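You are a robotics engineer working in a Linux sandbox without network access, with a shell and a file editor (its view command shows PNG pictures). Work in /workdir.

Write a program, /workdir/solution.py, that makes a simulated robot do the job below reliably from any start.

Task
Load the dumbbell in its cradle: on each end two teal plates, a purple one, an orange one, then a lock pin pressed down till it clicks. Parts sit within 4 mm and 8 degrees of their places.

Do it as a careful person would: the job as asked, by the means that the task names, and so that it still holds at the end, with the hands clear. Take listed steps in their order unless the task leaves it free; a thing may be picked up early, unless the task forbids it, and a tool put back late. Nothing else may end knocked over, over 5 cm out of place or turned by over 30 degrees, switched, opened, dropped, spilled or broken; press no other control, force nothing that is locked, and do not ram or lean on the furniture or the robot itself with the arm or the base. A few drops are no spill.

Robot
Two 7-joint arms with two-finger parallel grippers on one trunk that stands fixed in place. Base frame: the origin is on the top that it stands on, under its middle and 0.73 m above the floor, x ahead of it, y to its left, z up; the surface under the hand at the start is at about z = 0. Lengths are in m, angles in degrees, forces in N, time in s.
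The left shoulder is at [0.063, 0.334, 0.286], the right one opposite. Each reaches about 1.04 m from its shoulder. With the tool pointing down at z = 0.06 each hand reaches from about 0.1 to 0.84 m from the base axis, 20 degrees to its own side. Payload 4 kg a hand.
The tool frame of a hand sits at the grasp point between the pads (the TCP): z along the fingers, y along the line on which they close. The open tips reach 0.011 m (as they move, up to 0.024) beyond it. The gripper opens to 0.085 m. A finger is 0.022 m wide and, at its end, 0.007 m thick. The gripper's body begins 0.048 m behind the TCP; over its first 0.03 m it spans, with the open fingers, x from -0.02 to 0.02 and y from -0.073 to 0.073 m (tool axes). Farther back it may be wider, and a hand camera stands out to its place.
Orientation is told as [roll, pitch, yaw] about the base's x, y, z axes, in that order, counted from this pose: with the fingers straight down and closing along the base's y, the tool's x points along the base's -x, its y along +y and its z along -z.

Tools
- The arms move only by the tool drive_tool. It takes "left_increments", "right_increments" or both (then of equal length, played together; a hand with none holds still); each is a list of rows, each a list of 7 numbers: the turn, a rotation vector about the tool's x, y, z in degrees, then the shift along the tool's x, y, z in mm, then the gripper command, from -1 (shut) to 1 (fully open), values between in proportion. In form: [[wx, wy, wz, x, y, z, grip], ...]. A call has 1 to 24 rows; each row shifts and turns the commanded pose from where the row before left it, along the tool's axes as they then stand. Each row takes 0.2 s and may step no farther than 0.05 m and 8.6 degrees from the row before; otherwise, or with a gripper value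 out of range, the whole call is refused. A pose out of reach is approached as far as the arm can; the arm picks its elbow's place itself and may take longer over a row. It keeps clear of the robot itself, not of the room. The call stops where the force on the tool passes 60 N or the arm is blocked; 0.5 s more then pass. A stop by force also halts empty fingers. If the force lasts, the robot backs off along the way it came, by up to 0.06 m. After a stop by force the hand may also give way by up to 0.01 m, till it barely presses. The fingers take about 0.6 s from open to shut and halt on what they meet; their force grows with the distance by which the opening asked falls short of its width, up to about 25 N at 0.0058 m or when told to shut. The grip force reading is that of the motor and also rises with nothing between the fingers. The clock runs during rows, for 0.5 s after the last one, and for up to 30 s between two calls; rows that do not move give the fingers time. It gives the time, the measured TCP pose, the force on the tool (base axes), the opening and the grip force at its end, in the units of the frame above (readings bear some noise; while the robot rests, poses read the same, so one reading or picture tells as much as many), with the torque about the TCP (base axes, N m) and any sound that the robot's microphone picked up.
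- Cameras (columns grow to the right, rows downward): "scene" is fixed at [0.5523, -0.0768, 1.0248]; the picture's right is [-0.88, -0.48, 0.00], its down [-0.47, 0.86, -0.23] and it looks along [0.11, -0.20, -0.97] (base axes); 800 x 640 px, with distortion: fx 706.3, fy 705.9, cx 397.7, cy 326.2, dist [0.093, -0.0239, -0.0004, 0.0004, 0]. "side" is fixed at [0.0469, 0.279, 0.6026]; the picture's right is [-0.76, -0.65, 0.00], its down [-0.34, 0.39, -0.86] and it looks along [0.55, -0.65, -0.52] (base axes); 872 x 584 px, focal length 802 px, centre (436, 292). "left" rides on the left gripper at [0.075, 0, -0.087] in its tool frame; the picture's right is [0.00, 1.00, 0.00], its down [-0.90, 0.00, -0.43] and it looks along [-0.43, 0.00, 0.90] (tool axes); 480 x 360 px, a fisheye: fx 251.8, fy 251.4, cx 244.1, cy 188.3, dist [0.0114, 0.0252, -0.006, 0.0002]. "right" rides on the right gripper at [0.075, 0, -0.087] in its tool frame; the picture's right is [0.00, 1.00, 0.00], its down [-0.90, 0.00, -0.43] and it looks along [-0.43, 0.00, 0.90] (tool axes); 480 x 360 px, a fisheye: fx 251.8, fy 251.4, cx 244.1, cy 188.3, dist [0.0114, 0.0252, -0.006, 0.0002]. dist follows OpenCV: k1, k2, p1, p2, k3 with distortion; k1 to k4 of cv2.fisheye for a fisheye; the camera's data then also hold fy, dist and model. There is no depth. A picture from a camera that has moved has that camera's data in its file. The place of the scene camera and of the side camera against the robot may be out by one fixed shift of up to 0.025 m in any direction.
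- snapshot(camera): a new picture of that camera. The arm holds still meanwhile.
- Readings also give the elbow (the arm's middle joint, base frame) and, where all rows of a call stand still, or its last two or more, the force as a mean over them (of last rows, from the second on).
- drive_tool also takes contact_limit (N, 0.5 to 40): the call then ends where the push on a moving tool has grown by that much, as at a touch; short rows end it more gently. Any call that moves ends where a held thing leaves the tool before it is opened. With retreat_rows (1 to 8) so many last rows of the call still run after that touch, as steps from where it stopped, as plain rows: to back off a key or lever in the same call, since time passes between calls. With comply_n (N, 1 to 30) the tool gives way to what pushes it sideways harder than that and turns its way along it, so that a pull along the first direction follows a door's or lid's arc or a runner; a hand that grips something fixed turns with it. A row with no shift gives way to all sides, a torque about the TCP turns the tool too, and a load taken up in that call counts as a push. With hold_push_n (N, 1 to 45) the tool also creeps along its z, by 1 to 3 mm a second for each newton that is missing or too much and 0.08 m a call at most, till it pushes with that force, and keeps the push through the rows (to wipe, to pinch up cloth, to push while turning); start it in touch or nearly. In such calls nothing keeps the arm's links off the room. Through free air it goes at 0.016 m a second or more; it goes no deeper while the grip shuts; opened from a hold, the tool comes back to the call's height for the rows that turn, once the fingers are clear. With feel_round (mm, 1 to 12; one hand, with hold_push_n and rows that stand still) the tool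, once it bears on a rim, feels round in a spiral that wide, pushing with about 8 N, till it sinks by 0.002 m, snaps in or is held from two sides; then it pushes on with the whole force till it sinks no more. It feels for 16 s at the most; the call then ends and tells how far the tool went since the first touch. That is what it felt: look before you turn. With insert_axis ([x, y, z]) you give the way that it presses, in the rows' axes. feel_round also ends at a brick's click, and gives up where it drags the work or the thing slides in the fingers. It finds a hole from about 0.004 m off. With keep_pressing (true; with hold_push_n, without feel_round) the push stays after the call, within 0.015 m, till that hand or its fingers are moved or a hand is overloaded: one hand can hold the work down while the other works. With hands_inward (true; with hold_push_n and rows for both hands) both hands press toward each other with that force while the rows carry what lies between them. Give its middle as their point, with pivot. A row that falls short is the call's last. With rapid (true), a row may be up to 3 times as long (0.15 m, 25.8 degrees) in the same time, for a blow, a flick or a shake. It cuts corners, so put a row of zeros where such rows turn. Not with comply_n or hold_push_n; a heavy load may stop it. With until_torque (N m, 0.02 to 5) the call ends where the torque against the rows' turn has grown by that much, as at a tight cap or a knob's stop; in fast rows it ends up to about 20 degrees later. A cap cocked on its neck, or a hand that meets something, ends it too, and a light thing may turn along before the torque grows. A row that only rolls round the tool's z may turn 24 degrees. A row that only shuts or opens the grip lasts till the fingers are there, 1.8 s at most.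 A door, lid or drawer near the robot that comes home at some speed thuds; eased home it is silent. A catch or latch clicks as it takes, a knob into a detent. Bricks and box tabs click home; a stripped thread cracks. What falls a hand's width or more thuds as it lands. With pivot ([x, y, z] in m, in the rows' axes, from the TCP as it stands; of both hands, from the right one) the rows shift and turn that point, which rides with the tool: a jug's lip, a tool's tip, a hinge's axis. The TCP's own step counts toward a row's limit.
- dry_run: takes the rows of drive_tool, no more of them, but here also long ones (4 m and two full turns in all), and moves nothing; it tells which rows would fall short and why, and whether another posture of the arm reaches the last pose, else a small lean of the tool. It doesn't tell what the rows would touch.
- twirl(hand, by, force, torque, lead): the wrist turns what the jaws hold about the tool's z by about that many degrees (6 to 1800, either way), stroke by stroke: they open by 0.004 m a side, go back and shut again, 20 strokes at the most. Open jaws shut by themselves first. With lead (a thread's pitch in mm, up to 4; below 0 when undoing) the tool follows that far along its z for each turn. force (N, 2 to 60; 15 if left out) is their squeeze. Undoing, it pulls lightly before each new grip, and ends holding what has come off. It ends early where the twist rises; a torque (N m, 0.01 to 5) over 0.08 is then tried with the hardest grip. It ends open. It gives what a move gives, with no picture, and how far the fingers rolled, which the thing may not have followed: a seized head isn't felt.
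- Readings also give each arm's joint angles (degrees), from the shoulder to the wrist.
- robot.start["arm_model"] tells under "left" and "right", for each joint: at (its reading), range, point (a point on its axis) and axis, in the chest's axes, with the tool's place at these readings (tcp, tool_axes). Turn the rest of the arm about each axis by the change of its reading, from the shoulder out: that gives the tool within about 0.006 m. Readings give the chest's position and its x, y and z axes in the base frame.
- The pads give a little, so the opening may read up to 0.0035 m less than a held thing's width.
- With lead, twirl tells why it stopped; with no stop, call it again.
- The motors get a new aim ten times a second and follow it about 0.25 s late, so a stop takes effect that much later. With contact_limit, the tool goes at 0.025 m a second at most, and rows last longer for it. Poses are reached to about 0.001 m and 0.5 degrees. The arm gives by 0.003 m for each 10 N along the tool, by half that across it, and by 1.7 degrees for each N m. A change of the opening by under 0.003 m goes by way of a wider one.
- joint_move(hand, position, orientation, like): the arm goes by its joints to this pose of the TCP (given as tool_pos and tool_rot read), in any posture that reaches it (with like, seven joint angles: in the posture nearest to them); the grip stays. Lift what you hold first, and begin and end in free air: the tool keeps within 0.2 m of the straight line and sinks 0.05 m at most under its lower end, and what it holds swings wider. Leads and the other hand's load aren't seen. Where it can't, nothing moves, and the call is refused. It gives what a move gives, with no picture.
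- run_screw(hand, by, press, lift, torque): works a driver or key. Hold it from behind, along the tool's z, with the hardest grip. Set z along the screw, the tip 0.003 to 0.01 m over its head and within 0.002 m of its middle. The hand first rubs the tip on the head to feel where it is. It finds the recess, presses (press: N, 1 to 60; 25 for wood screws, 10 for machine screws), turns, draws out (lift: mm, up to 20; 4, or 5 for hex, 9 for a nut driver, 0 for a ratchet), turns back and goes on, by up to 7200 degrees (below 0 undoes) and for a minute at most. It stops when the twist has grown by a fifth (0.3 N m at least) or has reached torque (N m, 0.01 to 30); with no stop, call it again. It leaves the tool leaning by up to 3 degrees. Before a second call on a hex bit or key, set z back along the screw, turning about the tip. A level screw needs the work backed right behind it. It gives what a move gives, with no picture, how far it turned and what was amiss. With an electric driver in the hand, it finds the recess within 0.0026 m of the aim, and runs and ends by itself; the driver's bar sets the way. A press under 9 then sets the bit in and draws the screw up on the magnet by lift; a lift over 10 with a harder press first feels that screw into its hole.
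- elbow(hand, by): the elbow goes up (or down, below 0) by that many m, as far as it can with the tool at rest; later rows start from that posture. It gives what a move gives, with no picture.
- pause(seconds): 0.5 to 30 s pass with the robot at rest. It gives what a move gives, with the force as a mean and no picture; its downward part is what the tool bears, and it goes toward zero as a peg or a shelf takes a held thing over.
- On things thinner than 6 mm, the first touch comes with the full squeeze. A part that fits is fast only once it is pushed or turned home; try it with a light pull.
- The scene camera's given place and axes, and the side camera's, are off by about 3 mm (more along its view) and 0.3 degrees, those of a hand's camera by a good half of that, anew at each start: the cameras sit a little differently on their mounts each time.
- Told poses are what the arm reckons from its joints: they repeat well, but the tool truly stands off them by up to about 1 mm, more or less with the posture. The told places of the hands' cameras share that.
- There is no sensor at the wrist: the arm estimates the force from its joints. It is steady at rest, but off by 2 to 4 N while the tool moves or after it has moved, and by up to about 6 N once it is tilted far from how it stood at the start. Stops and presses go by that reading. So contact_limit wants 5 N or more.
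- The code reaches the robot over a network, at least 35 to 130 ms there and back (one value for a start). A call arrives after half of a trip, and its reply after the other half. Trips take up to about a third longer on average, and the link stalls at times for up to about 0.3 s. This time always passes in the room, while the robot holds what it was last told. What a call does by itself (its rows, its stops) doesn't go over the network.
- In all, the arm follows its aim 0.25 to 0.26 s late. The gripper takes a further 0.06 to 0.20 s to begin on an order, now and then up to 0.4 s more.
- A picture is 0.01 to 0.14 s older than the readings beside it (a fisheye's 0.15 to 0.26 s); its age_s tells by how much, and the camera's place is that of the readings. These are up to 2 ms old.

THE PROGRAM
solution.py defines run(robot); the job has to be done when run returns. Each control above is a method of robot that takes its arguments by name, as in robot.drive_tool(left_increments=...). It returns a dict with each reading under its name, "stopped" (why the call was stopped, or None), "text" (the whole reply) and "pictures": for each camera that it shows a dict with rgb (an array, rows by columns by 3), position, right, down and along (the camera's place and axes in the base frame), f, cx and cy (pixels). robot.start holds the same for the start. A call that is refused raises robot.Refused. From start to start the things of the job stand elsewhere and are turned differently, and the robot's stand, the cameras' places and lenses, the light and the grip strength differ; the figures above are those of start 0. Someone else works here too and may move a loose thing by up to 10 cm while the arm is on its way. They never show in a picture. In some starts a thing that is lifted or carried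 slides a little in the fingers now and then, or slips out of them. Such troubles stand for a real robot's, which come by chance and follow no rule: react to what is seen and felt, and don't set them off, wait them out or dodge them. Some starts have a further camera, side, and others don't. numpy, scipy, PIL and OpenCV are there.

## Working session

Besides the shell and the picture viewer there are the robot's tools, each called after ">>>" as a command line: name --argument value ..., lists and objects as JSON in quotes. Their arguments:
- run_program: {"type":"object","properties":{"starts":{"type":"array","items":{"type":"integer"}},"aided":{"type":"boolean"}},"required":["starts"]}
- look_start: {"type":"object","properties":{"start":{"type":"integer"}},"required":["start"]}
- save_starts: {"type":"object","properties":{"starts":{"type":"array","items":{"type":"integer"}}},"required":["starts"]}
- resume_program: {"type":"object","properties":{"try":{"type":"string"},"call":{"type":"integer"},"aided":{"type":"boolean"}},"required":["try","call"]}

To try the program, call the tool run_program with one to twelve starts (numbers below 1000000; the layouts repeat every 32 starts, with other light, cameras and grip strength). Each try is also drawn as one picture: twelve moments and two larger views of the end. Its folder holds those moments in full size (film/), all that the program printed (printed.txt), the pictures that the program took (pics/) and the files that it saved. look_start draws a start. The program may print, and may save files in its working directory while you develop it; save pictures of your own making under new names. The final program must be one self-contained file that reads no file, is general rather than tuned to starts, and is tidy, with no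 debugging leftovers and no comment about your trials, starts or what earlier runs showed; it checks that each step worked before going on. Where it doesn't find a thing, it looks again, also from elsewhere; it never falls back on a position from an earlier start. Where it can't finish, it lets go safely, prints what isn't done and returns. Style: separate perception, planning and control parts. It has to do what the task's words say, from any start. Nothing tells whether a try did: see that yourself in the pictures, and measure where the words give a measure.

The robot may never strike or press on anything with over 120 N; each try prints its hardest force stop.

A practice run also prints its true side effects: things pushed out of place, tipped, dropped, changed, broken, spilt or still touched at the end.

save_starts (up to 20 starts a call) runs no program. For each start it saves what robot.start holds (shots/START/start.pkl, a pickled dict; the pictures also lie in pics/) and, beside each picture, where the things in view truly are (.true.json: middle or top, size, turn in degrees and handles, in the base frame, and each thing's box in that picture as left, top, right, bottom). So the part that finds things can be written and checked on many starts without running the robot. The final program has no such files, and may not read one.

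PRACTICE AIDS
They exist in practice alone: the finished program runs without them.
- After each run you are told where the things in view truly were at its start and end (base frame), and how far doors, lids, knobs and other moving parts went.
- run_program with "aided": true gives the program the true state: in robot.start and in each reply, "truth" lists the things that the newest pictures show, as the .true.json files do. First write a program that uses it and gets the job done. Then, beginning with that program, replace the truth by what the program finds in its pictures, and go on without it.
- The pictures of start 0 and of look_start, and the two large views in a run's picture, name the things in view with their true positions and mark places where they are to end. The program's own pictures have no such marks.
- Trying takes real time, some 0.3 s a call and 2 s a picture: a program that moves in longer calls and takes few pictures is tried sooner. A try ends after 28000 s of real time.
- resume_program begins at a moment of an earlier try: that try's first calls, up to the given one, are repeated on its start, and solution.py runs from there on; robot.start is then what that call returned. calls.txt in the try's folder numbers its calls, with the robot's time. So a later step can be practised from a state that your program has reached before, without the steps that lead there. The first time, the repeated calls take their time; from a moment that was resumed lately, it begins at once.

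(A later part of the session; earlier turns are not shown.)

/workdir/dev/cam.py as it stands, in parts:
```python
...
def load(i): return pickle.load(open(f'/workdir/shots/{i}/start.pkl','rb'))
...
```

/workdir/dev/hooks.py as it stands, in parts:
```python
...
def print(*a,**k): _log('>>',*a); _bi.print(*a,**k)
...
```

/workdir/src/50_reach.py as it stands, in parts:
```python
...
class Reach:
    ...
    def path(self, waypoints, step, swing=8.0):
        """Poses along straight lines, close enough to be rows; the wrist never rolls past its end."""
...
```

View /workdir/start0/pics/000_scene.png

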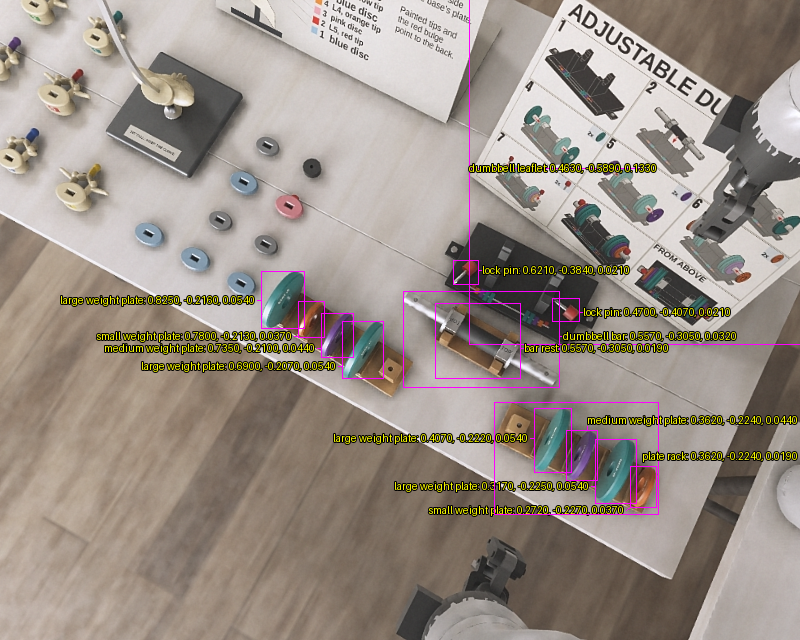

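View /workdir/v/lay0.png

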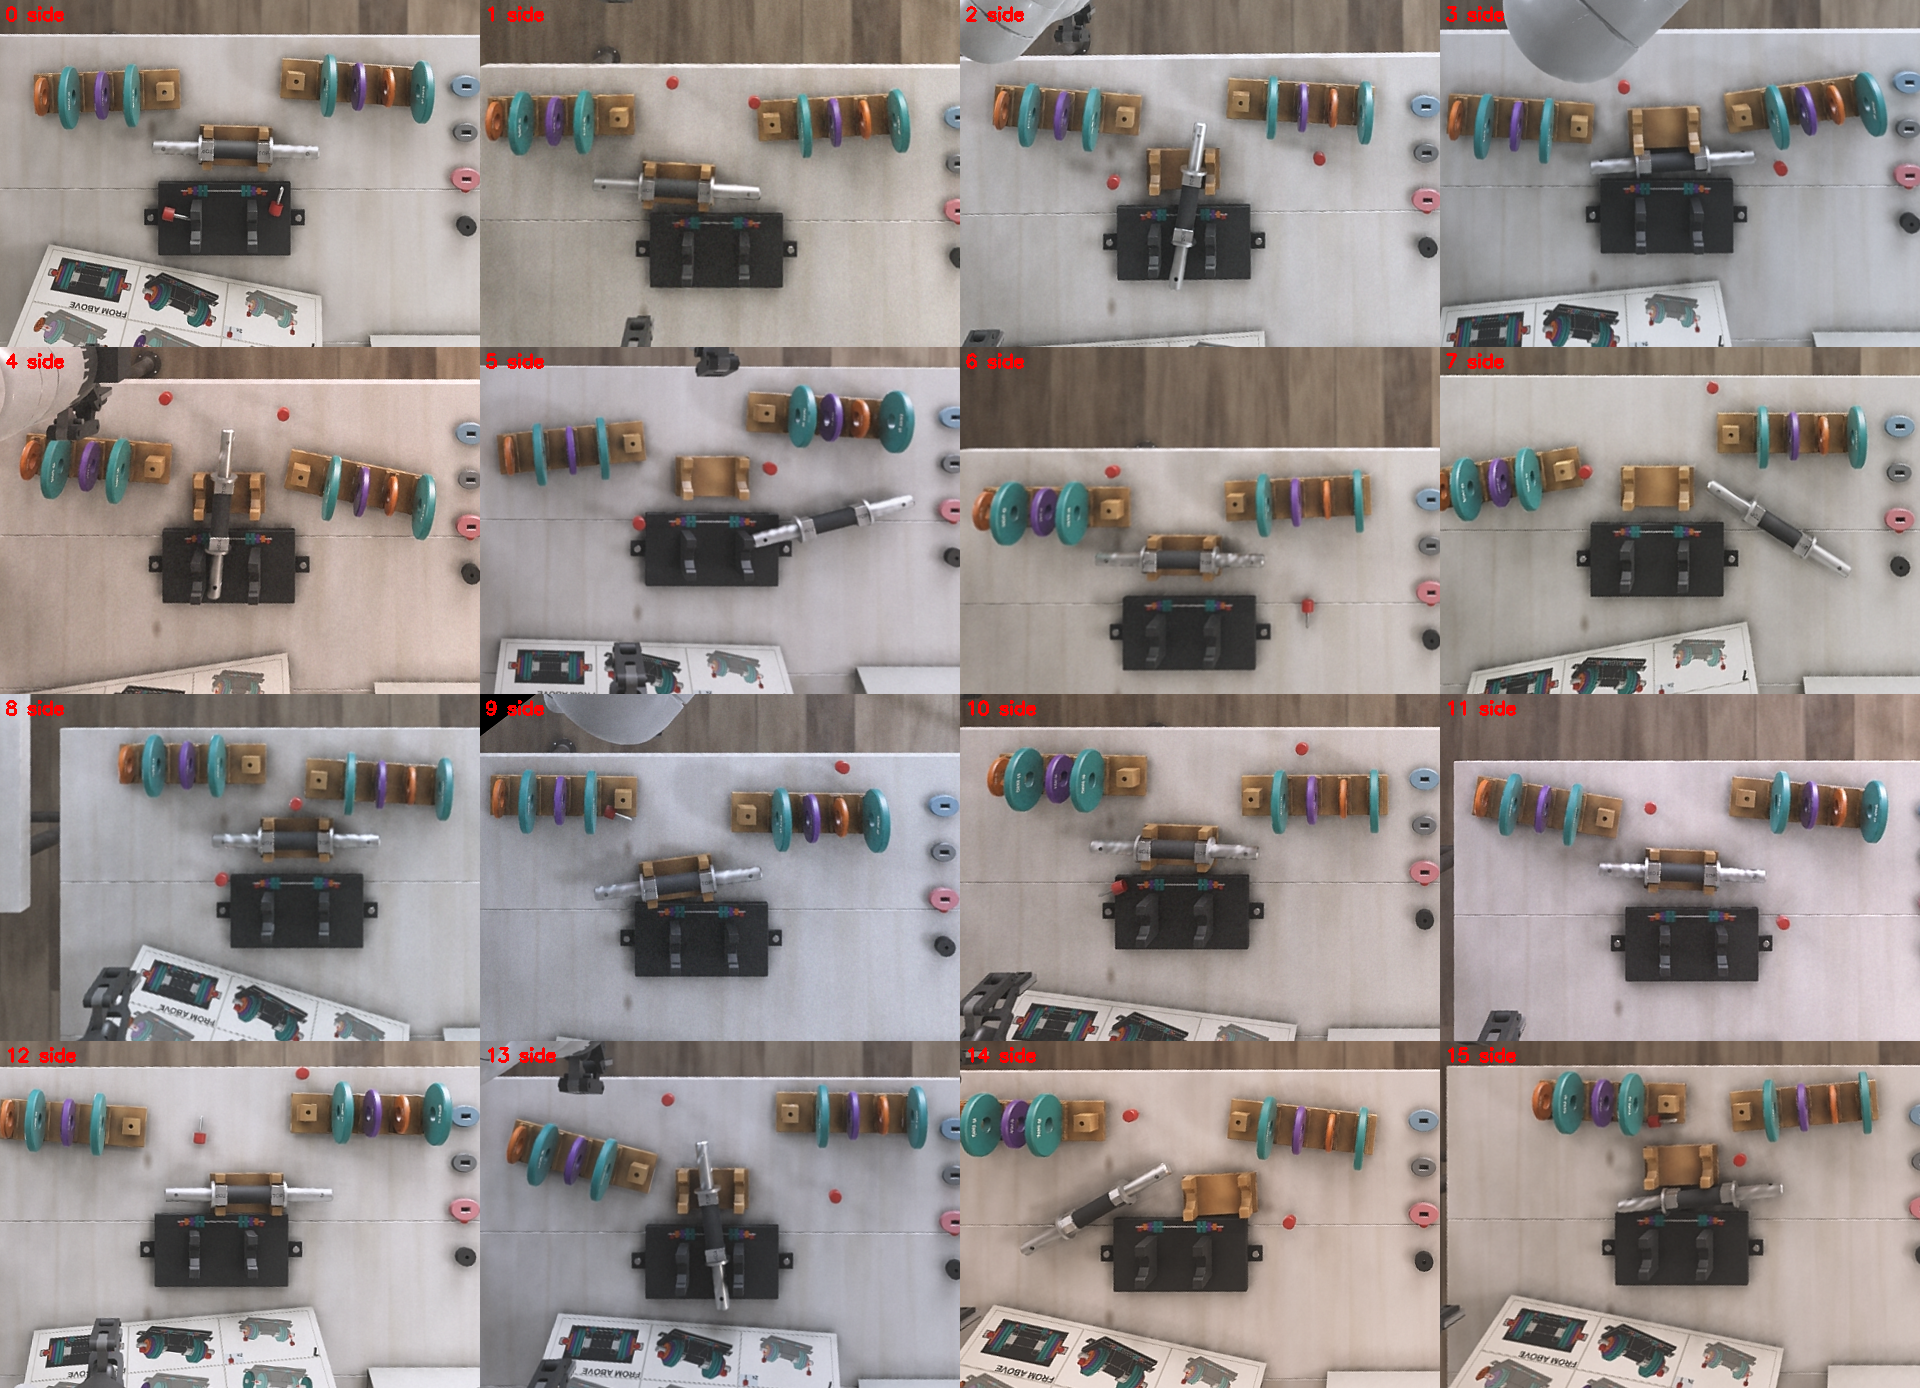

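View /workdir/v/lay1.png

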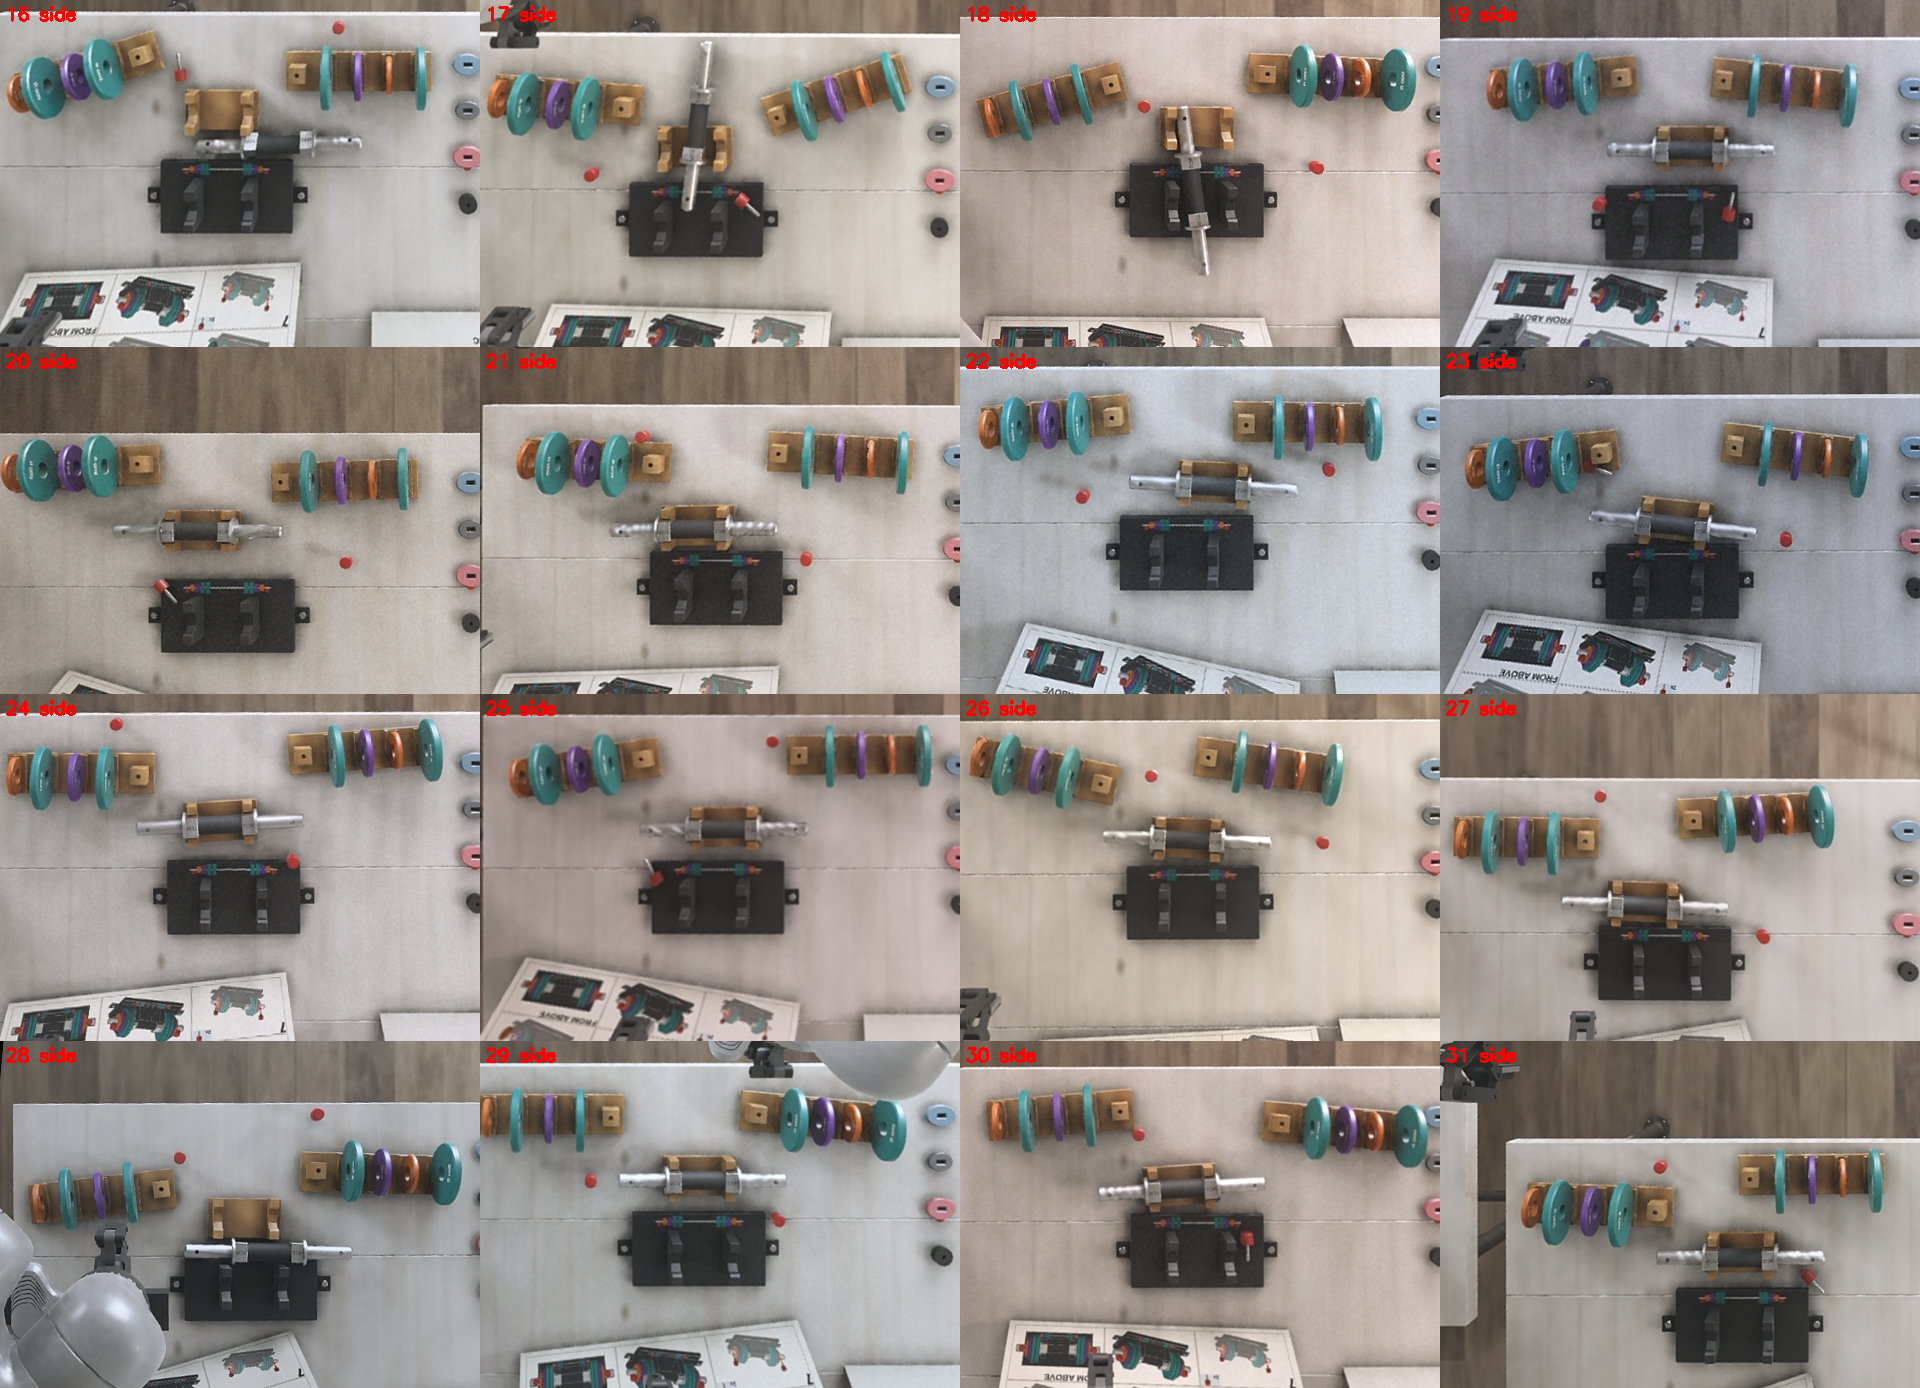

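```bash
cd /workdir; ls runs; ls v | head -80; python3 - <<'E'
import json
t=json.load(open('/workdir/shots/0/pics/000_scene.true.json')) if __import__('os').path.exists('/workdir/shots/0/pics/000_scene.true.json') else None
print(t if t is None else json.dumps(t)[:3000])
E
cat dev/cam.py; cat runs/007_start22/log.txt | cut -c1-260 | head -80
```

```text
003_start0
004_start0
005_start0
005_start7
006_start22
007_start22
008_start0
008_start14
008_start16
008_start17
008_start18
008_start2
008_start23
008_start3
008_start31
008_start5
008_start8
008_start9
009_start14
009_start15
009_start19
009_start23
009_start31
009_start4
009_start8
009_start9
a.png
b.png
c.png
cal0.pkl
g0.png
g1.png
g2.png
g3.png
lay0.png
lay1.png
m.png
m1.png
m2.png
scene_008_start0.pkl
scene_008_start14.pkl
scene_008_start16.pkl
scene_008_start17.pkl
scene_008_start18.pkl
scene_008_start2.pkl
scene_008_start23.pkl
scene_008_start3.pkl
scene_008_start31.pkl
scene_008_start5.pkl
scene_008_start8.pkl
scene_008_start9.pkl
scene_009_start14.pkl
scene_009_start15.pkl
scene_009_start19.pkl
scene_009_start23.pkl
scene_009_start31.pkl
scene_009_start4.pkl
scene_009_start8.pkl
scene_009_start9.pkl
{"time_s": 0.0, "things": [{"name": "dumbbell bar", "centre": [0.557, -0.305, 0.032], "size": [0.246, 0.04, 0.04], "yaw": 178.0, "tilt": 0, "foot_top_z": [0.012, 0.052], "box": [403, 291, 559, 387]}, {"name": "large weight plate", "centre": [0.317, -0.225, 0.054], "size": [0.088, 0.088, 0.012], "yaw": -88.0, "tilt": 90, "foot_top_z": [0.01, 0.098], "box": [595, 439, 636, 503]}, {"name": "large weight plate", "centre": [0.407, -0.222, 0.054], "size": [0.088, 0.088, 0.012], "yaw": -88.0, "tilt": 90, "foot_top_z": [0.01, 0.098], "box": [534, 408, 571, 472]}, {"name": "medium weight plate", "centre": [0.362, -0.224,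 0.044], "size": [0.069, 0.069, 0.01], "yaw": -88.0, "tilt": 90, "foot_top_z": [0.01, 0.079], "box": [566, 430, 597, 480]}, {"name": "small weight plate", "centre": [0.272, -0.227, 0.037], "size": [0.055, 0.055, 0.008], "yaw": -88.0, "tilt": 90, "foot_top_z": [0.01, 0.065], "box": [630, 466, 656, 507]}, {"name": "large weight plate", "centre": [0.69, -0.207, 0.054], "size": [0.088, 0.088, 0.012], "yaw": -94.0, "tilt": 90, "foot_top_z": [0.01, 0.098], "box": [342, 321, 383, 378]}, {"name": "large weight plate", "centre": [0.825, -0.216, 0.054], "size": [0.088, 0.088, 0.012], "yaw": -94.0, "tilt": 90, "foot_top_z": [0.01, 0.098], "box": [261, 271, 304, 328]}, {"name": "medium weight plate", "centre": [0.735, -0.21, 0.044], "size": [0.069, 0.069, 0.01], "yaw": -94.0, "tilt": 90, "foot_top_z": [0.01, 0.079], "box": [321, 313, 353, 357]}, {"name": "small weight plate", "centre": [0.78, -0.213, 0.037], "size": [0.055, 0.055, 0.008], "yaw": -94.0, "tilt": 90, "foot_top_z": [0.01, 0.065], "box": [298, 301, 324, 337]}, {"name": "lock pin", "centre": [0.47, -0.407, 0.021], "size": [0.018, 0.018, 0.042], "yaw": -102.0, "tilt": 91, "foot_top_z": [0.012, 0.031], "box": [552, 298, 579, 321]}, {"name": "lock pin", "centre": [0.621, -0.384, 0.021], "size": [0.018, 0.018, 0.042], "yaw": -18.0, "tilt": 91, "foot_top_z": [0.012, 0.031], "box": [453, 260, 478, 284]}, {"name": "dumbbell leaflet", "centre": [0.463, -0.589, 0.133], "size": [0.42, 0.193, 0.265], "yaw": 169.0, "tilt": 0, "foot_top_z": [0.0, 0.265], "box": [469, -8, 816, 344]}, {"name": "bar rest", "centre": [0.557, -0.305, 0.019], "size": [0.11, 0.06, 0.037], "yaw": 178.0, "tilt": 0, "foot_top_z": [0.0, 0.037], "box": [435, 303, 520, 378]}, {"name": "plate rack", "centre": [0.362, -0.224, 0.019], "size": [0.22, 0.06, 0.038], "yaw":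 -178.0, "tilt": 0, "foot_top_z": [0.0, 0.038], "box": [494, 402, 658, 514]}]}
import numpy as np,cv2,pickle,json
def load(i): return pickle.load(open(f'/workdir/shots/{i}/start.pkl','rb'))
def truth(i):
    th={}
    for c in ['scene','side','left','right']:
        try: t=json.load(open(f'/workdir/shots/{i}/pics/000_{c}.true.json'))
        except: continue
        for x in t['things']: th[(x['name'],tuple(x['centre']))]=x
    return list(th.values())
def project(p,P):
    P=np.asarray(P,float); d=P-np.asarray(p['position'])
    x=d@np.asarray(p['right']);y=d@np.asarray(p['down']);z=d@np.asarray(p['along'])
    m=p.get('model'); fy=p.get('fy',p['f'])
    if m=='fisheye':
        r=np.hypot(x,y)+1e-12; t=np.arctan2(r,z);k=p['dist']
        td=t*(1+k[0]*t**2+k[1]*t**4+k[2]*t**6+k[3]*t**8)
        a=x/r*td;b=y/r*td
    else:
        a=x/z;b=y/z
        if m=='radial':
            k1,k2,p1,p2,k3=p['dist'];r2=a*a+b*b
            g=1+k1*r2+k2*r2**2+k3*r2**3
            a,b=a*g+2*p1*a*b+p2*(r2+2*a*a),b*g+p1*(r2+2*b*b)+2*p2*a*b
    return np.stack([p['f']*a+p['cx'],fy*b+p['cy']],-1)
def ortho(p,x0,x1,y0,y1,z,res):
    xs=np.arange(x0,x1,res);ys=np.arange(y1,y0,-res)
    X,Y=np.meshgrid(xs,ys)
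    uv=project(p,np.stack([X,Y,np.full_like(X,z)],-1)).astype(np.float32)
    return cv2.remap(p['rgb'],uv[...,0],uv[...,1],cv2.INTER_CUBIC)cat: runs/007_start22/log.txt: No such file or directory
```

```bash
cd /workdir; cat dev/e2.py dev/e3.py; ls runs/007_start22; cat runs/007_start22/printed.txt | cut -c1-230 | head -70
```

```text
def run(robot):
    print(robot.start.keys())
    a=Arm(robot,'right')
    T=things_from_truth(robot.start['truth']);print({k:len(v) for k,v in T.items()})
    bar=make('bar',pose([.54,-.415,.059]))
    plates=[make(k,pose(c,turn(Z,5))) for k,c in (('teal',[.389,-.213,.054]),('teal',[.299,-.221,.054]),('purple',[.344,-.217,.0445]),('orange',[.255,-.225,.0375]))]
    face=COLLAR_FACE;ax=-X
    for i,pl in enumerate(plates):
        th=PLATE_THICKNESS[pl.kind]
        up=finger_reach(th)+.015
        g=pose(pl.position+Z*up,downward(270+wrapped(bearing(pl.axis),180)))
        a.opening=th+.012;a.move(shifted(a.aim,(.17-a.aim[2,3])*Z),shifted(g,.09*Z),step=.048)
        settle(a,g);grip(a,0)
        a.move(shifted(g,.1*Z))
        off=[(0,0,0),(0,0,-.0025),(0,.002,.001),(0,-.0015,0)][i]
        at=lambda s:pose(bar.position+ax*s+Z*up+off,downward(270))
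        s0=BAR_END+th/2+.008
        a.move(shifted(at(s0),.1*Z),step=.048);settle(a,at(s0));shot(a,name='weight')
        touch(a,at(face+.019+th/2),15);shot(a,name='weight')
        if a.tool[0,3]<.54-BAR_END+.004: 
            a.follow([a.aim]*3,hold_push_n=10,feel_round=5,insert_axis=list(a.aim[:3,:3].T@X))
            touch(a,pose([at(face+.019+th/2)[0,3],*a.tool[1:3,3]],a.aim[:3,:3]),15)
        grip(a,th+.007);a.move(shifted(a.aim,.06*Z),rest=3);shot(a,name='weight')
        ps=lambda s:pose(bar.position+ax*s+Z*(finger_reach(.026)-.012),downward(180))
        a.opening=.026;s1=face+.019+th+.011+.008
        a.move(shifted(ps(s1),.08*Z));settle(a,ps(s1))
        touch(a,ps(face+th+.011-.006),12);shot(a,name=' bar')
        a.move(shifted(a.aim,ax*.005),shifted(a.aim,ax*.005+.08*Z),rest=4);shot(a,name='weight')
        face+=th
    pin=make('pin',pose([.391,-.323,.0335],axes_along(-Z)))
    up=finger_reach(.018)-.004
    g=pose(pin.position+Z*up+ax*.004,downward(180))
    a.opening=.034;a.move(shifted(a.aim,(.17-a.aim[2,3])*Z),shifted(g,.08*Z),rest=4);shot(a)
    settle(a,g);grip(a,0);a.move(shifted(g,.1*Z),rest=4);shot(a,name='pin')
    p=pose(bar.position+ax*(PIN_HOLE+.004)+Z*(.01+PIN_HEAD/2+up),downward(180))
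    a.move(shifted(p,.08*Z));settle(a,shifted(p,.03*Z));shot(a,name='pin')
    touch(a,shifted(p,-.004*Z),8,step=3*MM);still(a);shot(a,name='pin')
    touch(a,shifted(p,-.008*Z),15,step=3*MM);still(a);shot(a,name='pin')
    grip(a,.034);a.move(shifted(a.aim,.06*Z),rest=4);shot(a,name='')
    shot(a,'side',name=' ')
def run(robot):
    L=Arm(robot,'left');L.move(pose([.35,.35,.38],L.aim[:3,:3]),step=.048)
    a=Arm(robot,'right');a.reply=L.reply
    a.move(shifted(a.aim,Z*max(0,.33-a.aim[2,3])),pose([.23,-.36,.33],downward(90)),step=.048)
    v=View(robot.snapshot(camera='scene')['pictures']['scene'],Camera())
    c=Search([v],(.33,-.7),(.8,.0)).candidates('cradle',3)[0][0][:3,3]
    print(c)
    def at(x,y,z,yaw,lean=(0,0,0)):
        ax=downward(yaw,lean);p=pose(np.array([x,y,z])-ax@CAMERA_PLACE,ax)
        a.move(p,step=.048,rest=3);a.look()
    at(c[0]-.12,c[1]+.01,.33,90)
    at(c[0]+.10,c[1]+.01,.33,90)
    at(c[0]+.06,c[1]+.08,.27,180)
    at(c[0]+.14,c[1]+.19,.33,270)
    at(c[0]-.12,c[1]+.19,.33,270)
    f=lambda p:[*np.degrees(pose_twist(inverse(a.aim)@p)[3:]),*(pose_twist(inverse(a.aim)@p)[:3]*1e3),1]
    r=robot.dry_run(right_increments=[[float(x) for x in f(pose([.83,-.2,.1],downward(270)))],[0,0,0,0,0,-20,1]]);print(r.keys(),r['text'])
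calls.txt
film
film.png
pics
printed.txt
shots.pkl
solution.py
dict_keys(['stopped', 'text', 'time_s', 'left_tool_pos', 'left_tool_rot', 'left_wrist_force', 'left_torque', 'left_finger_gap', 'left_finger_force', 'left_joint angles', 'left_elbow', 'right_tool_pos', 'right_tool_rot', 'right_wri
{'bar': 1, 'teal': 4, 'purple': 2, 'orange': 2, 'pin': 2, 'rest': 1, 'rack': 2}
  [1] drive 14  t 39.7 [389.1, -212.2, 184.6] [-0.3, -0.2, -84.9] F [2.0, -1.3, 1.0] T [0.24, 0.22, -0.05] gap 24.1 0.1 q [-10, 19, -38, 113, 15, 53, 60]
  [2] drive 6  t 41.4 [389.1, -212.7, 93.8] [-0.2, 0.1, -85.1] F [1.3, 1.0, 1.0] T [-0.1, 0.18, 0.06] gap 24.1 0.0 q [-4, 29, -31, 121, 25, 36, 51]
  [3] drive 3  t 42.6 [389.1, -212.7, 93.9] [-0.2, 0.1, -85.1] F [1.1, 0.8, 0.6] T [-0.07, 0.16, 0.04] gap 24.1 0.1 q [-4, 29, -31, 121, 25, 36, 51]
  [4] drive 1  t 43.7 [389.0, -212.4, 93.6] [0.2, 0.0, -85.1] F [0.8, 0.9, 1.7] T [-0.03, 0.2, 0.05] gap 11.5 25.9 q [-3, 29, -31, 121, 25, 36, 50]
  [5] drive 2  t 44.7 [389.0, -212.4, 93.6] [0.2, 0.0, -85.1] F [0.8, 1.1, 1.5] T [-0.03, 0.21, 0.02] gap 11.5 26.0 q [-3, 29, -31, 121, 25, 36, 50]
  [6] drive 4  t 46.0 [388.8, -213.0, 193.3] [0.0, 0.0, -85.1] F [-0.2, 0.1, -4.2] T [0.03, -0.13, -0.02] gap 11.5 26.1 q [-11, 18, -38, 113, 14, 54, 61]
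  [7] drive 5  t 48.3 [403.9, -414.3, 198.7] [0.0, -0.3, -90.0] F [-0.8, -1.4, -5.6] T [0.21, -0.16, 0.02] gap 11.5 26.2 q [-41, 17, -34, 112, 12, 55, 91]
  [8] drive 7  t 51.0 [403.8, -415.0, 98.4] [0.0, -0.2, -90.0] F [1.5, 0.4, -6.1] T [0.02, 0.14, -0.01] gap 11.5 25.8 q [-34, 28, -27, 120, 22, 37, 82]
  [9] drive 3  t 52.1 [402.8, -414.8, 99.4] [0.1, 0.2, -90.0] F [1.1, 0.5, -6.4] T [-0.1, 0.14, -0.01] gap 11.5 25.8 q [-35, 28, -28, 120, 21, 37, 83]
  [10] shot 0 right
     truth large weight plate [0.299, -0.221, 0.054] -85.0 90
     truth large weight plate [0.403, -0.415, 0.06] -90.0 90
     truth medium weight plate [0.344, -0.217, 0.044] -85.0 90
     truth small weight plate [0.255, -0.225, 0.037] -85.0 90
     truth large weight plate [0.674, -0.219, 0.054] -91.0 90
     truth large weight plate [0.809, -0.221, 0.054] -91.0 90
     truth medium weight plate [0.719, -0.22, 0.044] -91.0 90
     truth small weight plate [0.764, -0.221, 0.037] -91.0 90
  [11] drive 12 {'contact_limit': 15} t 55.1 [460.0, -414.8, 98.7] [0.1, 0.3, -90.0] F [1.4, -0.3, -4.5] T [0.09, 0.13, 0.01] gap 11.5 25.8 q [-31, 33, -27, 110, 21, 42, 82]
  touch -> None [-0.5  0.2  0.2]
  [12] shot 1 right
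     truth large weight plate [0.299, -0.221, 0.054] -85.0 90
     truth large weight plate [0.46, -0.415, 0.059] -90.0 90
     truth medium weight plate [0.344, -0.217, 0.044] -85.0 90
     truth small weight plate [0.255, -0.225, 0.037] -85.0 90
     truth large weight plate [0.674, -0.219, 0.054] -91.0 90
     truth large weight plate [0.809, -0.221, 0.054] -91.0 90
     truth medium weight plate [0.719, -0.22, 0.044] -91.0 90
     truth small weight plate [0.764, -0.221, 0.037] -91.0 90
  [13] drive 1  t 56.6 [461.1, -415.2, 98.8] [0.1, 0.3, -90.0] F [1.0, 0.0, 0.4] T [-0.05, 0.11, 0.0] gap 19.1 0.0 q [-31, 33, -27, 110, 21, 42, 82]
  [14] drive 2  t 57.6 [461.1, -415.2, 98.8] [0.1, 0.3, -90.0] F [1.0, 0.1, 0.3] T [-0.04, 0.12, 0.01] gap 19.1 0.1 q [-31, 33, -27, 110, 21, 42, 82]
  [15] drive 6  t 59.3 [460.9, -415.2, 158.9] [0.1, 0.3, -90.0] F [1.4, 0.3, -0.5] T [-0.03, 0.12, 0.01] gap 19.1 0.0 q [-34, 27, -30, 106, 17, 52, 86]
  [16] shot 2 right
     truth large weight plate [0.299, -0.221, 0.054] -85.0 90
     truth large weight plate [0.461, -0.415, 0.058] -90.0 90
     truth medium weight plate [0.344, -0.217, 0.044] -85.0 90
     truth small weight plate [0.255, -0.225, 0.037] -85.0 90
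     truth large weight plate [0.674, -0.219, 0.054] -91.0 90
     truth large weight plate [0.809, -0.221, 0.054] -91.0 90
     truth medium weight plate [0.719, -0.22, 0.044] -91.0 90
     truth small weight plate [0.764, -0.221, 0.037] -91.0 90
  [17] drive 12  t 62.4 [435.7, -415.0, 151.7] [-0.3, 0.3, 179.9] F [1.8, 0.8, 0.1] T [-0.1, 0.15, -0.12] gap 26.3 0.1 q [-19, 22, -7, 112, 3, 47, 10]
  [18] drive 6  t 64.1 [435.6, -415.2, 72.2] [-0.3, 0.2, -180.0] F [1.3, -0.4, -0.6] T [0.08, 0.23, -0.02] gap 26.3 0.0 q [-17, 31, -6, 117, 5, 32, 8]
  [19] drive 3  t 65.2 [435.6, -414.6, 70.6] [0.2, 0.1, -180.0] F [1.4, -0.5, -1.6] T [0.06, 0.08, -0.05] gap 26.3 0.1 q [-16, 31, -5, 117, 5, 32, 8]
  [20] drive 7 {'contact_limit': 12} t 67.2 [463.9, -414.5, 71.1] [0.1, 0.0, 179.9] F [-8.4, -0.9, 2.7] T [-0.14, -0.2, 0.04] gap 26.3 0.2 q [-15, 34, -5, 111, 5, 35, 7]
  touch -> None [-4.6  0.5  0.1]
  [21] shot 3 right
     truth dumbbell bar [0.542, -0.415, 0.059] 180.0 0
  [22] drive 8  t 69.4 [463.5, -413.9, 150.4] [0.1, -0.1, -179.9] F [1.4, 0.1, 0.2] T [0.1, 0.23, -0.04] gap 26.3 0.1 q [-16, 25, -6, 106, 4, 49, 9]
  [23] shot 4 right
     truth large weight plate [0.299, -0.221, 0.054] -85.0 90
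     truth large weight plate [0.482, -0.415, 0.058] -90.0 90
     truth medium weight plate [0.344, -0.217, 0.044] -85.0 90
     truth small weight plate [0.255, -0.225, 0.037] -85.0 90
     truth large weight plate [0.674, -0.219, 0.054] -91.0 90
     truth large weight plate [0.809, -0.221, 0.054] -91.0 90
     truth medium weight plate [0.719, -0.22, 0.044] -91.0 90
     truth small weight plate [0.764, -0.221, 0.037] -91.0 90
  [24] drive 13  t 72.6 [298.4, -220.5, 183.2] [0.2, -0.2, -84.7] F [0.3, -2.2, 0.3] T [0.37, -0.05, -0.02] gap 24.5 0.2 q [-8, 6, -35, 128, 5, 47, 65]
  [25] drive 6  t 74.3 [297.9, -220.2, 93.1] [-0.2, -0.1, -84.9] F [0.7, 0.5, -0.5] T [-0.07, 0.09, -0.04] gap 24.5 0.0 q [2, 20, -27, 136, 20, 27, 48]
  [26] drive 3  t 75.5 [299.5, -221.8, 93.2] [-0.2, -0.1, -84.9] F [0.8, 0.5, -0.2] T [-0.06, 0.02, -0.06] gap 24.5 0.0 q [2, 20, -27, 136, 20, 28, 49]
  [27] drive 1  t 76.6 [299.6, -221.8, 93.2] [-0.2, -0.1, -84.9] F [1.6, 0.1, -0.1] T [-0.01, 0.08, -0.06] gap 11.5 26.0 q [2, 20, -27, 136, 20, 28, 49]
  [28] drive 2  t 77.6 [299.5, -221.8, 93.2] [-0.2, -0.1, -84.9] F [1.7, 0.3, 0.0] T [-0.04, 0.1, -0.05] gap 11.5 25.9 q [2, 20, -27, 136, 20, 28, 49]
  [29] drive 4  t 78.9 [299.2, -221.3, 193.6] [-0.1, 0.0, -85.0] F [1.2, 0.0, -5.4] T [0.04, 0.02, -0.11] gap 11.5 26.0 q [-10, 5, -36, 126, 4, 50, 66]
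  [30] drive 5  t 81.2 [403.5, -414.6, 195.9] [-0.1, -0.1, -89.9] F [0.2, -0.7, -5.9] T [0.03, -0.06, -0.06] gap 11.5 25.6 q [-33, 16, -24, 112, 8, 54, 96]
  [31] drive 7  t 83.9 [403.2, -415.2, 95.4] [-0.1, -0.1, -89.9] F [0.3, -0.6, -3.4] T [0.11, 0.08, 0.01] gap 11.5 26.4 q [-29, 27, -20, 120, 16, 35, 88]
  [32] drive 3  t 85.1 [402.9, -415.0, 96.2] [-0.1, -0.1, -89.9] F [-0.1, -0.3, -4.2] T [-0.05, -0.04, 0.03] gap 11.5 25.9 q [-29, 27, -20, 120, 16, 35, 89]
  [33] shot 5 right
```

```bash
cd /workdir; cat runs/006_start22/printed.txt | cut -c1-200 | sed -n 1,75p; cat runs/009_start8/log.txt | cut -c1-220
```

```text
  [1] drive 11  t 2.9 [379.7, 297.3, 371.9] [-0.2, 0.1, 0.1] F [-0.9, -3.3, 1.4] T [0.65, -0.25, 0.05] gap 85.3 0.1 q [3, 1, -2, 93, 0, 86, 174]
  [2] drive 16  t 6.7 [540.0, -381.6, 187.4] [0.0, -0.3, 90.2] F [2.1, 0.0, -0.8] T [0.03, 0.2, 0.01] gap 85.3 0.1 q [1, 30, 12, 90, -7, 61, -77]
  [3] shot 0 right
  [4] drive 16  t 10.5 [581.1, -339.9, 187.0] [0.1, 0.0, 179.8] F [2.4, 0.8, 1.1] T [-0.15, 0.34, 0.04] gap 85.3 0.1 q [-7, 35, -10, 81, 6, 65, -4]
  [5] shot 1 right
  [6] drive 16  t 14.3 [540.1, -298.7, 187.1] [0.2, 0.1, -90.0] F [1.0, -1.1, -0.6] T [0.22, 0.03, -0.01] gap 85.3 0.0 q [-18, 34, -34, 89, 21, 63, 69]
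  [7] shot 2 right
cam [ 1.48 -0.33  1.44 -0.11 -0.01 -0.03]
bar [ 581.7 -309.5   31.6] 177.0
teal [ 300.7 -222.    55.4] 4.8
teal [ 390.  -213.7   55.4] 5.3
teal [ 673.7 -219.7   55.3] -1.0
teal [ 808.1 -221.4   54.5] -0.9
purple [ 344.1 -217.5   44.5] 5.3
purple [ 718.8 -220.    45.7] -0.7
orange [ 254.6 -225.    37.5] 4.9
orange [ 764.  -221.2   37.6] -1.2
pin [ 391.2 -323.6   33.8] 160.9
pin [ 748.6 -284.4   34.1] 71.7
rest [ 581.1 -309.4    0. ] 177.1
rack [ 344.5 -218.    -0.5] 5.0
cradle [ 5.400e+02 -4.155e+02  1.000e-01] 0.1
  [8] drive 12  t 18.2 [581.5, -309.3, 123.0] [-0.2, 0.2, 176.7] F [0.5, -1.2, 0.8] T [0.21, 0.04, 0.01] gap 45.4 0.0 q [-2, 39, -7, 86, 5, 55, -10]
  [9] drive 6  t 20.0 [581.5, -309.3, 43.6] [-0.1, 0.1, 177.0] F [2.0, 1.2, 0.3] T [-0.2, 0.23, 0.14] gap 45.4 0.0 q [-2, 46, -6, 90, 6, 44, -10]
  [10] drive 3  t 21.1 [581.5, -309.2, 43.6] [-0.1, 0.1, 177.0] F [1.9, 1.3, 0.3] T [-0.22, 0.2, 0.11] gap 45.4 0.0 q [-2, 46, -6, 90, 6, 44, -10]
  [11] drive 1  t 22.8 [581.5, -308.8, 43.7] [0.0, 0.1, 177.0] F [1.6, 3.6, 0.4] T [-0.11, 0.05, 0.05] gap 26.6 25.7 q [-2, 46, -6, 90, 6, 44, -10]
  [12] drive 2  t 23.7 [581.5, -308.8, 43.7] [0.0, 0.1, 177.0] F [1.5, 3.6, 0.4] T [-0.1, 0.07, 0.05] gap 26.6 25.6 q [-2, 46, -6, 90, 6, 44, -10]
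  [13] drive 6  t 25.5 [581.5, -309.3, 123.5] [0.1, 0.0, 177.0] F [1.2, -1.9, -3.9] T [0.2, 0.04, -0.06] gap 26.6 25.2 q [-3, 39, -8, 86, 7, 55, -10]
  [14] shot 3 right
     truth dumbbell bar [0.582, -0.31, 0.112] 177.0 0
  [15] drive 4  t 26.9 [539.4, -415.5, 119.7] [-0.1, -0.1, -179.9] F [0.6, -0.5, -4.4] T [0.07, 0.1, -0.02] gap 26.6 26.3 q [-16, 36, -9, 94, 7, 51, 4]
  [16] drive 4  t 28.2 [540.0, -415.8, 94.4] [0.0, -0.2, -179.9] F [2.5, 0.0, -3.7] T [0.03, 0.32, -0.13] gap 26.6 26.0 q [-16, 38, -9, 95, 7, 48, 4]
  [17] drive 3  t 29.4 [540.2, -414.8, 93.8] [0.0, -0.2, -179.9] F [2.2, 1.0, -4.7] T [-0.18, 0.3, -0.01] gap 26.6 25.5 q [-16, 38, -9, 95, 7, 47, 4]
  [18] shot 4 right
     truth dumbbell bar [0.54, -0.415, 0.081] -180.0 2
  [19] drive 7 {'contact_limit': 8} t 31.6 [540.2, -414.8, 71.9] [0.1, 0.3, -179.9] F [1.7, -1.5, -4.0] T [0.24, 0.15, -0.04] gap 26.6 25.6 q [-15, 40, -8, 96, 8, 44, 4] stopped in row 7 (right hand):
  touch -> stopped in row 7 (right hand): the force on the tool changed by as much as was asked; the commanded pose now lies on the row's line, as far along as the tool got [ 0.2  0.7 10.9]
  [20] drive 3  t 32.8 [540.2, -414.8, 71.9] [0.1, 0.3, -179.9] F [1.3, -1.2, -3.8] T [0.22, 0.21, -0.04] gap 26.6 25.0 q [-15, 40, -8, 96, 8, 44, 4]
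  [21] shot 5 right
     truth dumbbell bar [0.54, -0.415, 0.059] 180.0 2
  [22] drive 1  t 33.8 [540.3, -414.8, 72.1] [0.1, 0.3, -179.9] F [0.7, -0.7, -1.3] T [0.04, 0.0, 0.04] gap 45.4 0.1 q [-15, 40, -8, 96, 8, 44, 4]
  [23] drive 2  t 34.7 [540.1, -414.8, 71.8] [0.1, 0.3, -179.9] F [1.0, -0.3, -1.4] T [0.06, 0.04, -0.02] gap 45.4 0.0 q [-15, 40, -8, 96, 8, 44, 4]
  [24] drive 5  t 36.3 [540.0, -415.4, 121.7] [0.1, 0.3, -179.9] F [1.1, -0.5, 0.5] T [0.09, 0.03, -0.12] gap 45.4 0.1 q [-16, 36, -9, 94, 7, 51, 4]
  [25] shot 6 right
     truth dumbbell bar [0.54, -0.415, 0.059] 180.0 0
bar [ 539.4 -415.4   57.6]
  [26] drive 19  t 40.7 [390.2, -213.8, 185.5] [-0.1, 0.3, -85.0] F [0.8, -1.0, 0.7] T [0.16, 0.03, 0.04] gap 24.1 0.1 q [-11, 19, -37, 114, 14, 52, 61]
  [27] shot 7 right
  [28] drive 6  t 42.5 [389.6, -213.5, 95.3] [-0.1, 0.2, -85.0] F [1.6, -1.3, 0.1] T [0.19, 0.2, -0.04] gap 24.1 0.2 q [-4, 29, -30, 121, 24, 36, 52]
  [29] drive 3  t 43.7 [390.6, -213.8, 95.4] [-0.3, -0.2, -84.5] F [1.4, -0.8, 0.8] T [0.15, 0.2, 0.03] gap 24.1 0.0 q [-3, 29, -30, 120, 24, 37, 52]
  [30] drive 1  t 44.6 [390.5, -213.8, 95.4] [-0.3, -0.3, -84.5] F [0.9, -0.4, 0.8] T [0.11, 0.19, 0.02] gap 11.5 25.7 q [-3, 29, -30, 120, 24, 37, 52]
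  [31] drive 2  t 45.5 [390.5, -213.8, 95.4] [-0.3, -0.3, -84.5] F [0.5, -0.2, 0.8] T [0.11, 0.13, 0.01] gap 11.5 25.5 q [-3, 29, -30, 120, 24, 37, 52]
  [32] drive 8  t 47.7 [390.2, -213.6, 194.8] [-0.1, -0.2, -84.5] F [-0.2, 0.3, -4.4] T [0.01, -0.11, -0.02] gap 11.5 26.1 q [-10, 18, -38, 112, 13, 54, 62]
  [33] shot 8 right
     truth large weight plate [0.299, -0.221, 0.054] -85.0 90
     truth large weight plate [0.39, -0.213, 0.154] -85.0 90
     truth medium weight plate [0.344, -0.217, 0.044] -85.0 90
     truth small weight plate [0.255, -0.225, 0.037] -85.0 90
     truth large weight plate [0.674, -0.219, 0.054] -91.0 90
     truth large weight plate [0.809, -0.221, 0.054] -91.0 90
     truth medium weight plate [0.719, -0.22, 0.044] -91.0 90
     truth small weight plate [0.764, -0.221, 0.037] -91.0 90
  [34] drive 7  t 49.9 [399.2, -416.4, 197.1] [-0.2, -0.3, -89.8] F [1.2, 0.3, -4.0] T [0.05, 0.13, 0.08] gap 11.5 25.5 q [-40, 16, -32, 112, 11, 54, 93]
  [35] drive 7  t 51.8 [399.4, -415.3, 97.3] [-0.1, -0.3, -89.7] F [0.6, 1.7, -6.3] T [-0.18, -0.06, -0.02] gap 11.5 26.0 q [-34, 28, -26, 121, 21, 36, 83]
  [36] drive 3  t 53.0 [399.0, -416.4, 97.7] [0.0, 0.2, -89.7] F [-1.0, 0.4, -5.9] T [-0.07, -0.23, 0.09] gap 11.5 25.6 q [-35, 28, -27, 121, 20, 36, 84]
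  [37] shot 9 right
  [38] drive 13 {'contact_limit': 8} t 54.8 [415.0, -416.3, 97.7] [-0.2, 0.1, -89.8] F [0.0, -0.6, -3.0] T [0.21, 0.1, -0.01] gap 11.5 26.0 q [-33, 29, -26, 118, 20, 38, 84] stopped in row 6 (right ha
  touch -> stopped in row 6 (right hand): the force on the tool changed by as much as was asked; the commanded pose now lies on the row's line, as far along as the tool got [-44.9  -0.8   0.5]
  [39] drive 3  t 55.9 [415.0, -416.3, 97.7] [-0.2, 0.1, -89.8] F [0.2, -0.7, -2.9] T [0.21, 0.13, -0.02] gap 11.5 25.6 q [-33, 29, -26, 118, 20, 38, 84]
  [40] shot 10 right
  [41] drive 1  t 57.1 [414.9, -416.3, 97.8] [-0.2, 0.1, -89.8] F [1.7, 1.2, 0.7] T [-0.14, 0.24, -0.04] gap 19.4 0.2 q [-33, 29, -26, 118, 20, 38, 84]
  [42] drive 2  t 58.0 [414.9, -416.3, 97.6] [-0.2, 0.1, -89.8] F [1.5, 1.2, 0.3] T [-0.12, 0.21, -0.02] gap 19.4 0.2 q [-33, 29, -26, 118, 20, 38, 84]
  [43] drive 7  t 60.0 [415.3, -415.9, 156.8] [-0.2, 0.1, -89.8] F [0.6, 0.3, 1.9] T [-0.14, 0.04, 0.1] gap 19.1 0.1 q [-37, 22, -30, 113, 15, 48, 89]
  [44] shot 11 right
     truth large weight plate [0.299, -0.221, 0.054] -85.0 90
  [1] drive 9  t 4.3 [349.1, 349.6, 379.8] [-0.2, -0.3, 0.0] F [-1.1, 0.5, -0.5] gap 85.0 0.0 q [-72, 35, -115, 95, 32, 99, 139] 
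  [2] drive 1  t 5.1 [480.2, -442.5, 330.7] [-0.1, 0.0, -0.1] F [-0.8, 0.5, 0.4] gap 85.0 0.1 q [27, 25, 65, 83, -23, 86, -142] 
  [3] elbow 0 {'hand': 'right', 'by': 0.2} t 6.5 [480.2, -442.0, 329.9] [-0.1, 0.0, -0.1] F [-1.3, 1.2, 0.8] gap 85.0 0.0 q [17, 20, 46, 83, -14, 83, -151] 
  [4] drive 12  t 9.5 [270.0, -359.9, 329.8] [-0.2, 0.1, 90.0] F [0.6, 1.4, 0.8] gap 85.0 0.0 q [30, -17, 27, 114, 8, 80, -96] 
  [5] shot 0 scene
  [6] drive 9  t 12.1 [494.3, -359.2, 213.9] [0.2, 3.4, 90.1] F [-1.8, 1.0, 1.2] gap 85.0 0.1 q [23, 25, 36, 97, -12, 62, -75] 
  [7] shot 1 right
  [8] drive 9  t 14.5 [757.1, -360.0, 211.0] [-9.8, 3.2, 89.5] F [-0.9, 0.3, 0.3] gap 85.0 0.0 q [9, 53, 30, 44, -23, 77, -78] 
  [9] shot 2 right
  [10] drive 15  t 18.1 [654.4, -324.9, 191.7] [-0.2, 13.6, 179.9] F [-2.0, 0.4, 1.1] gap 85.0 0.1 q [6, 35, 10, 82, -8, 50, 5] 
  [11] shot 3 right
  [12] drive 16  t 21.9 [800.0, -225.8, 197.5] [10.2, 11.3, -88.2] F [-1.9, 0.5, 0.0] gap 85.0 0.0 q [1, 64, -14, 23, 2, 82, 85] 
  [13] shot 4 right
  [14] drive 7  t 24.0 [644.3, -217.9, 216.4] [0.1, 5.6, -90.0] F [-0.1, -0.3, 0.7] gap 85.0 0.1 q [2, 43, -14, 61, 4, 76, 78] 
  [15] shot 5 right
  [16] drive 7  t 26.0 [454.5, -222.1, 201.0] [-0.2, 10.6, -90.1] F [-0.2, 0.7, -0.1] gap 85.0 0.0 q [-8, 21, -20, 105, -4, 54, 82] 
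  [17] shot 6 right
>> real 38 s, cpu 1 s
```

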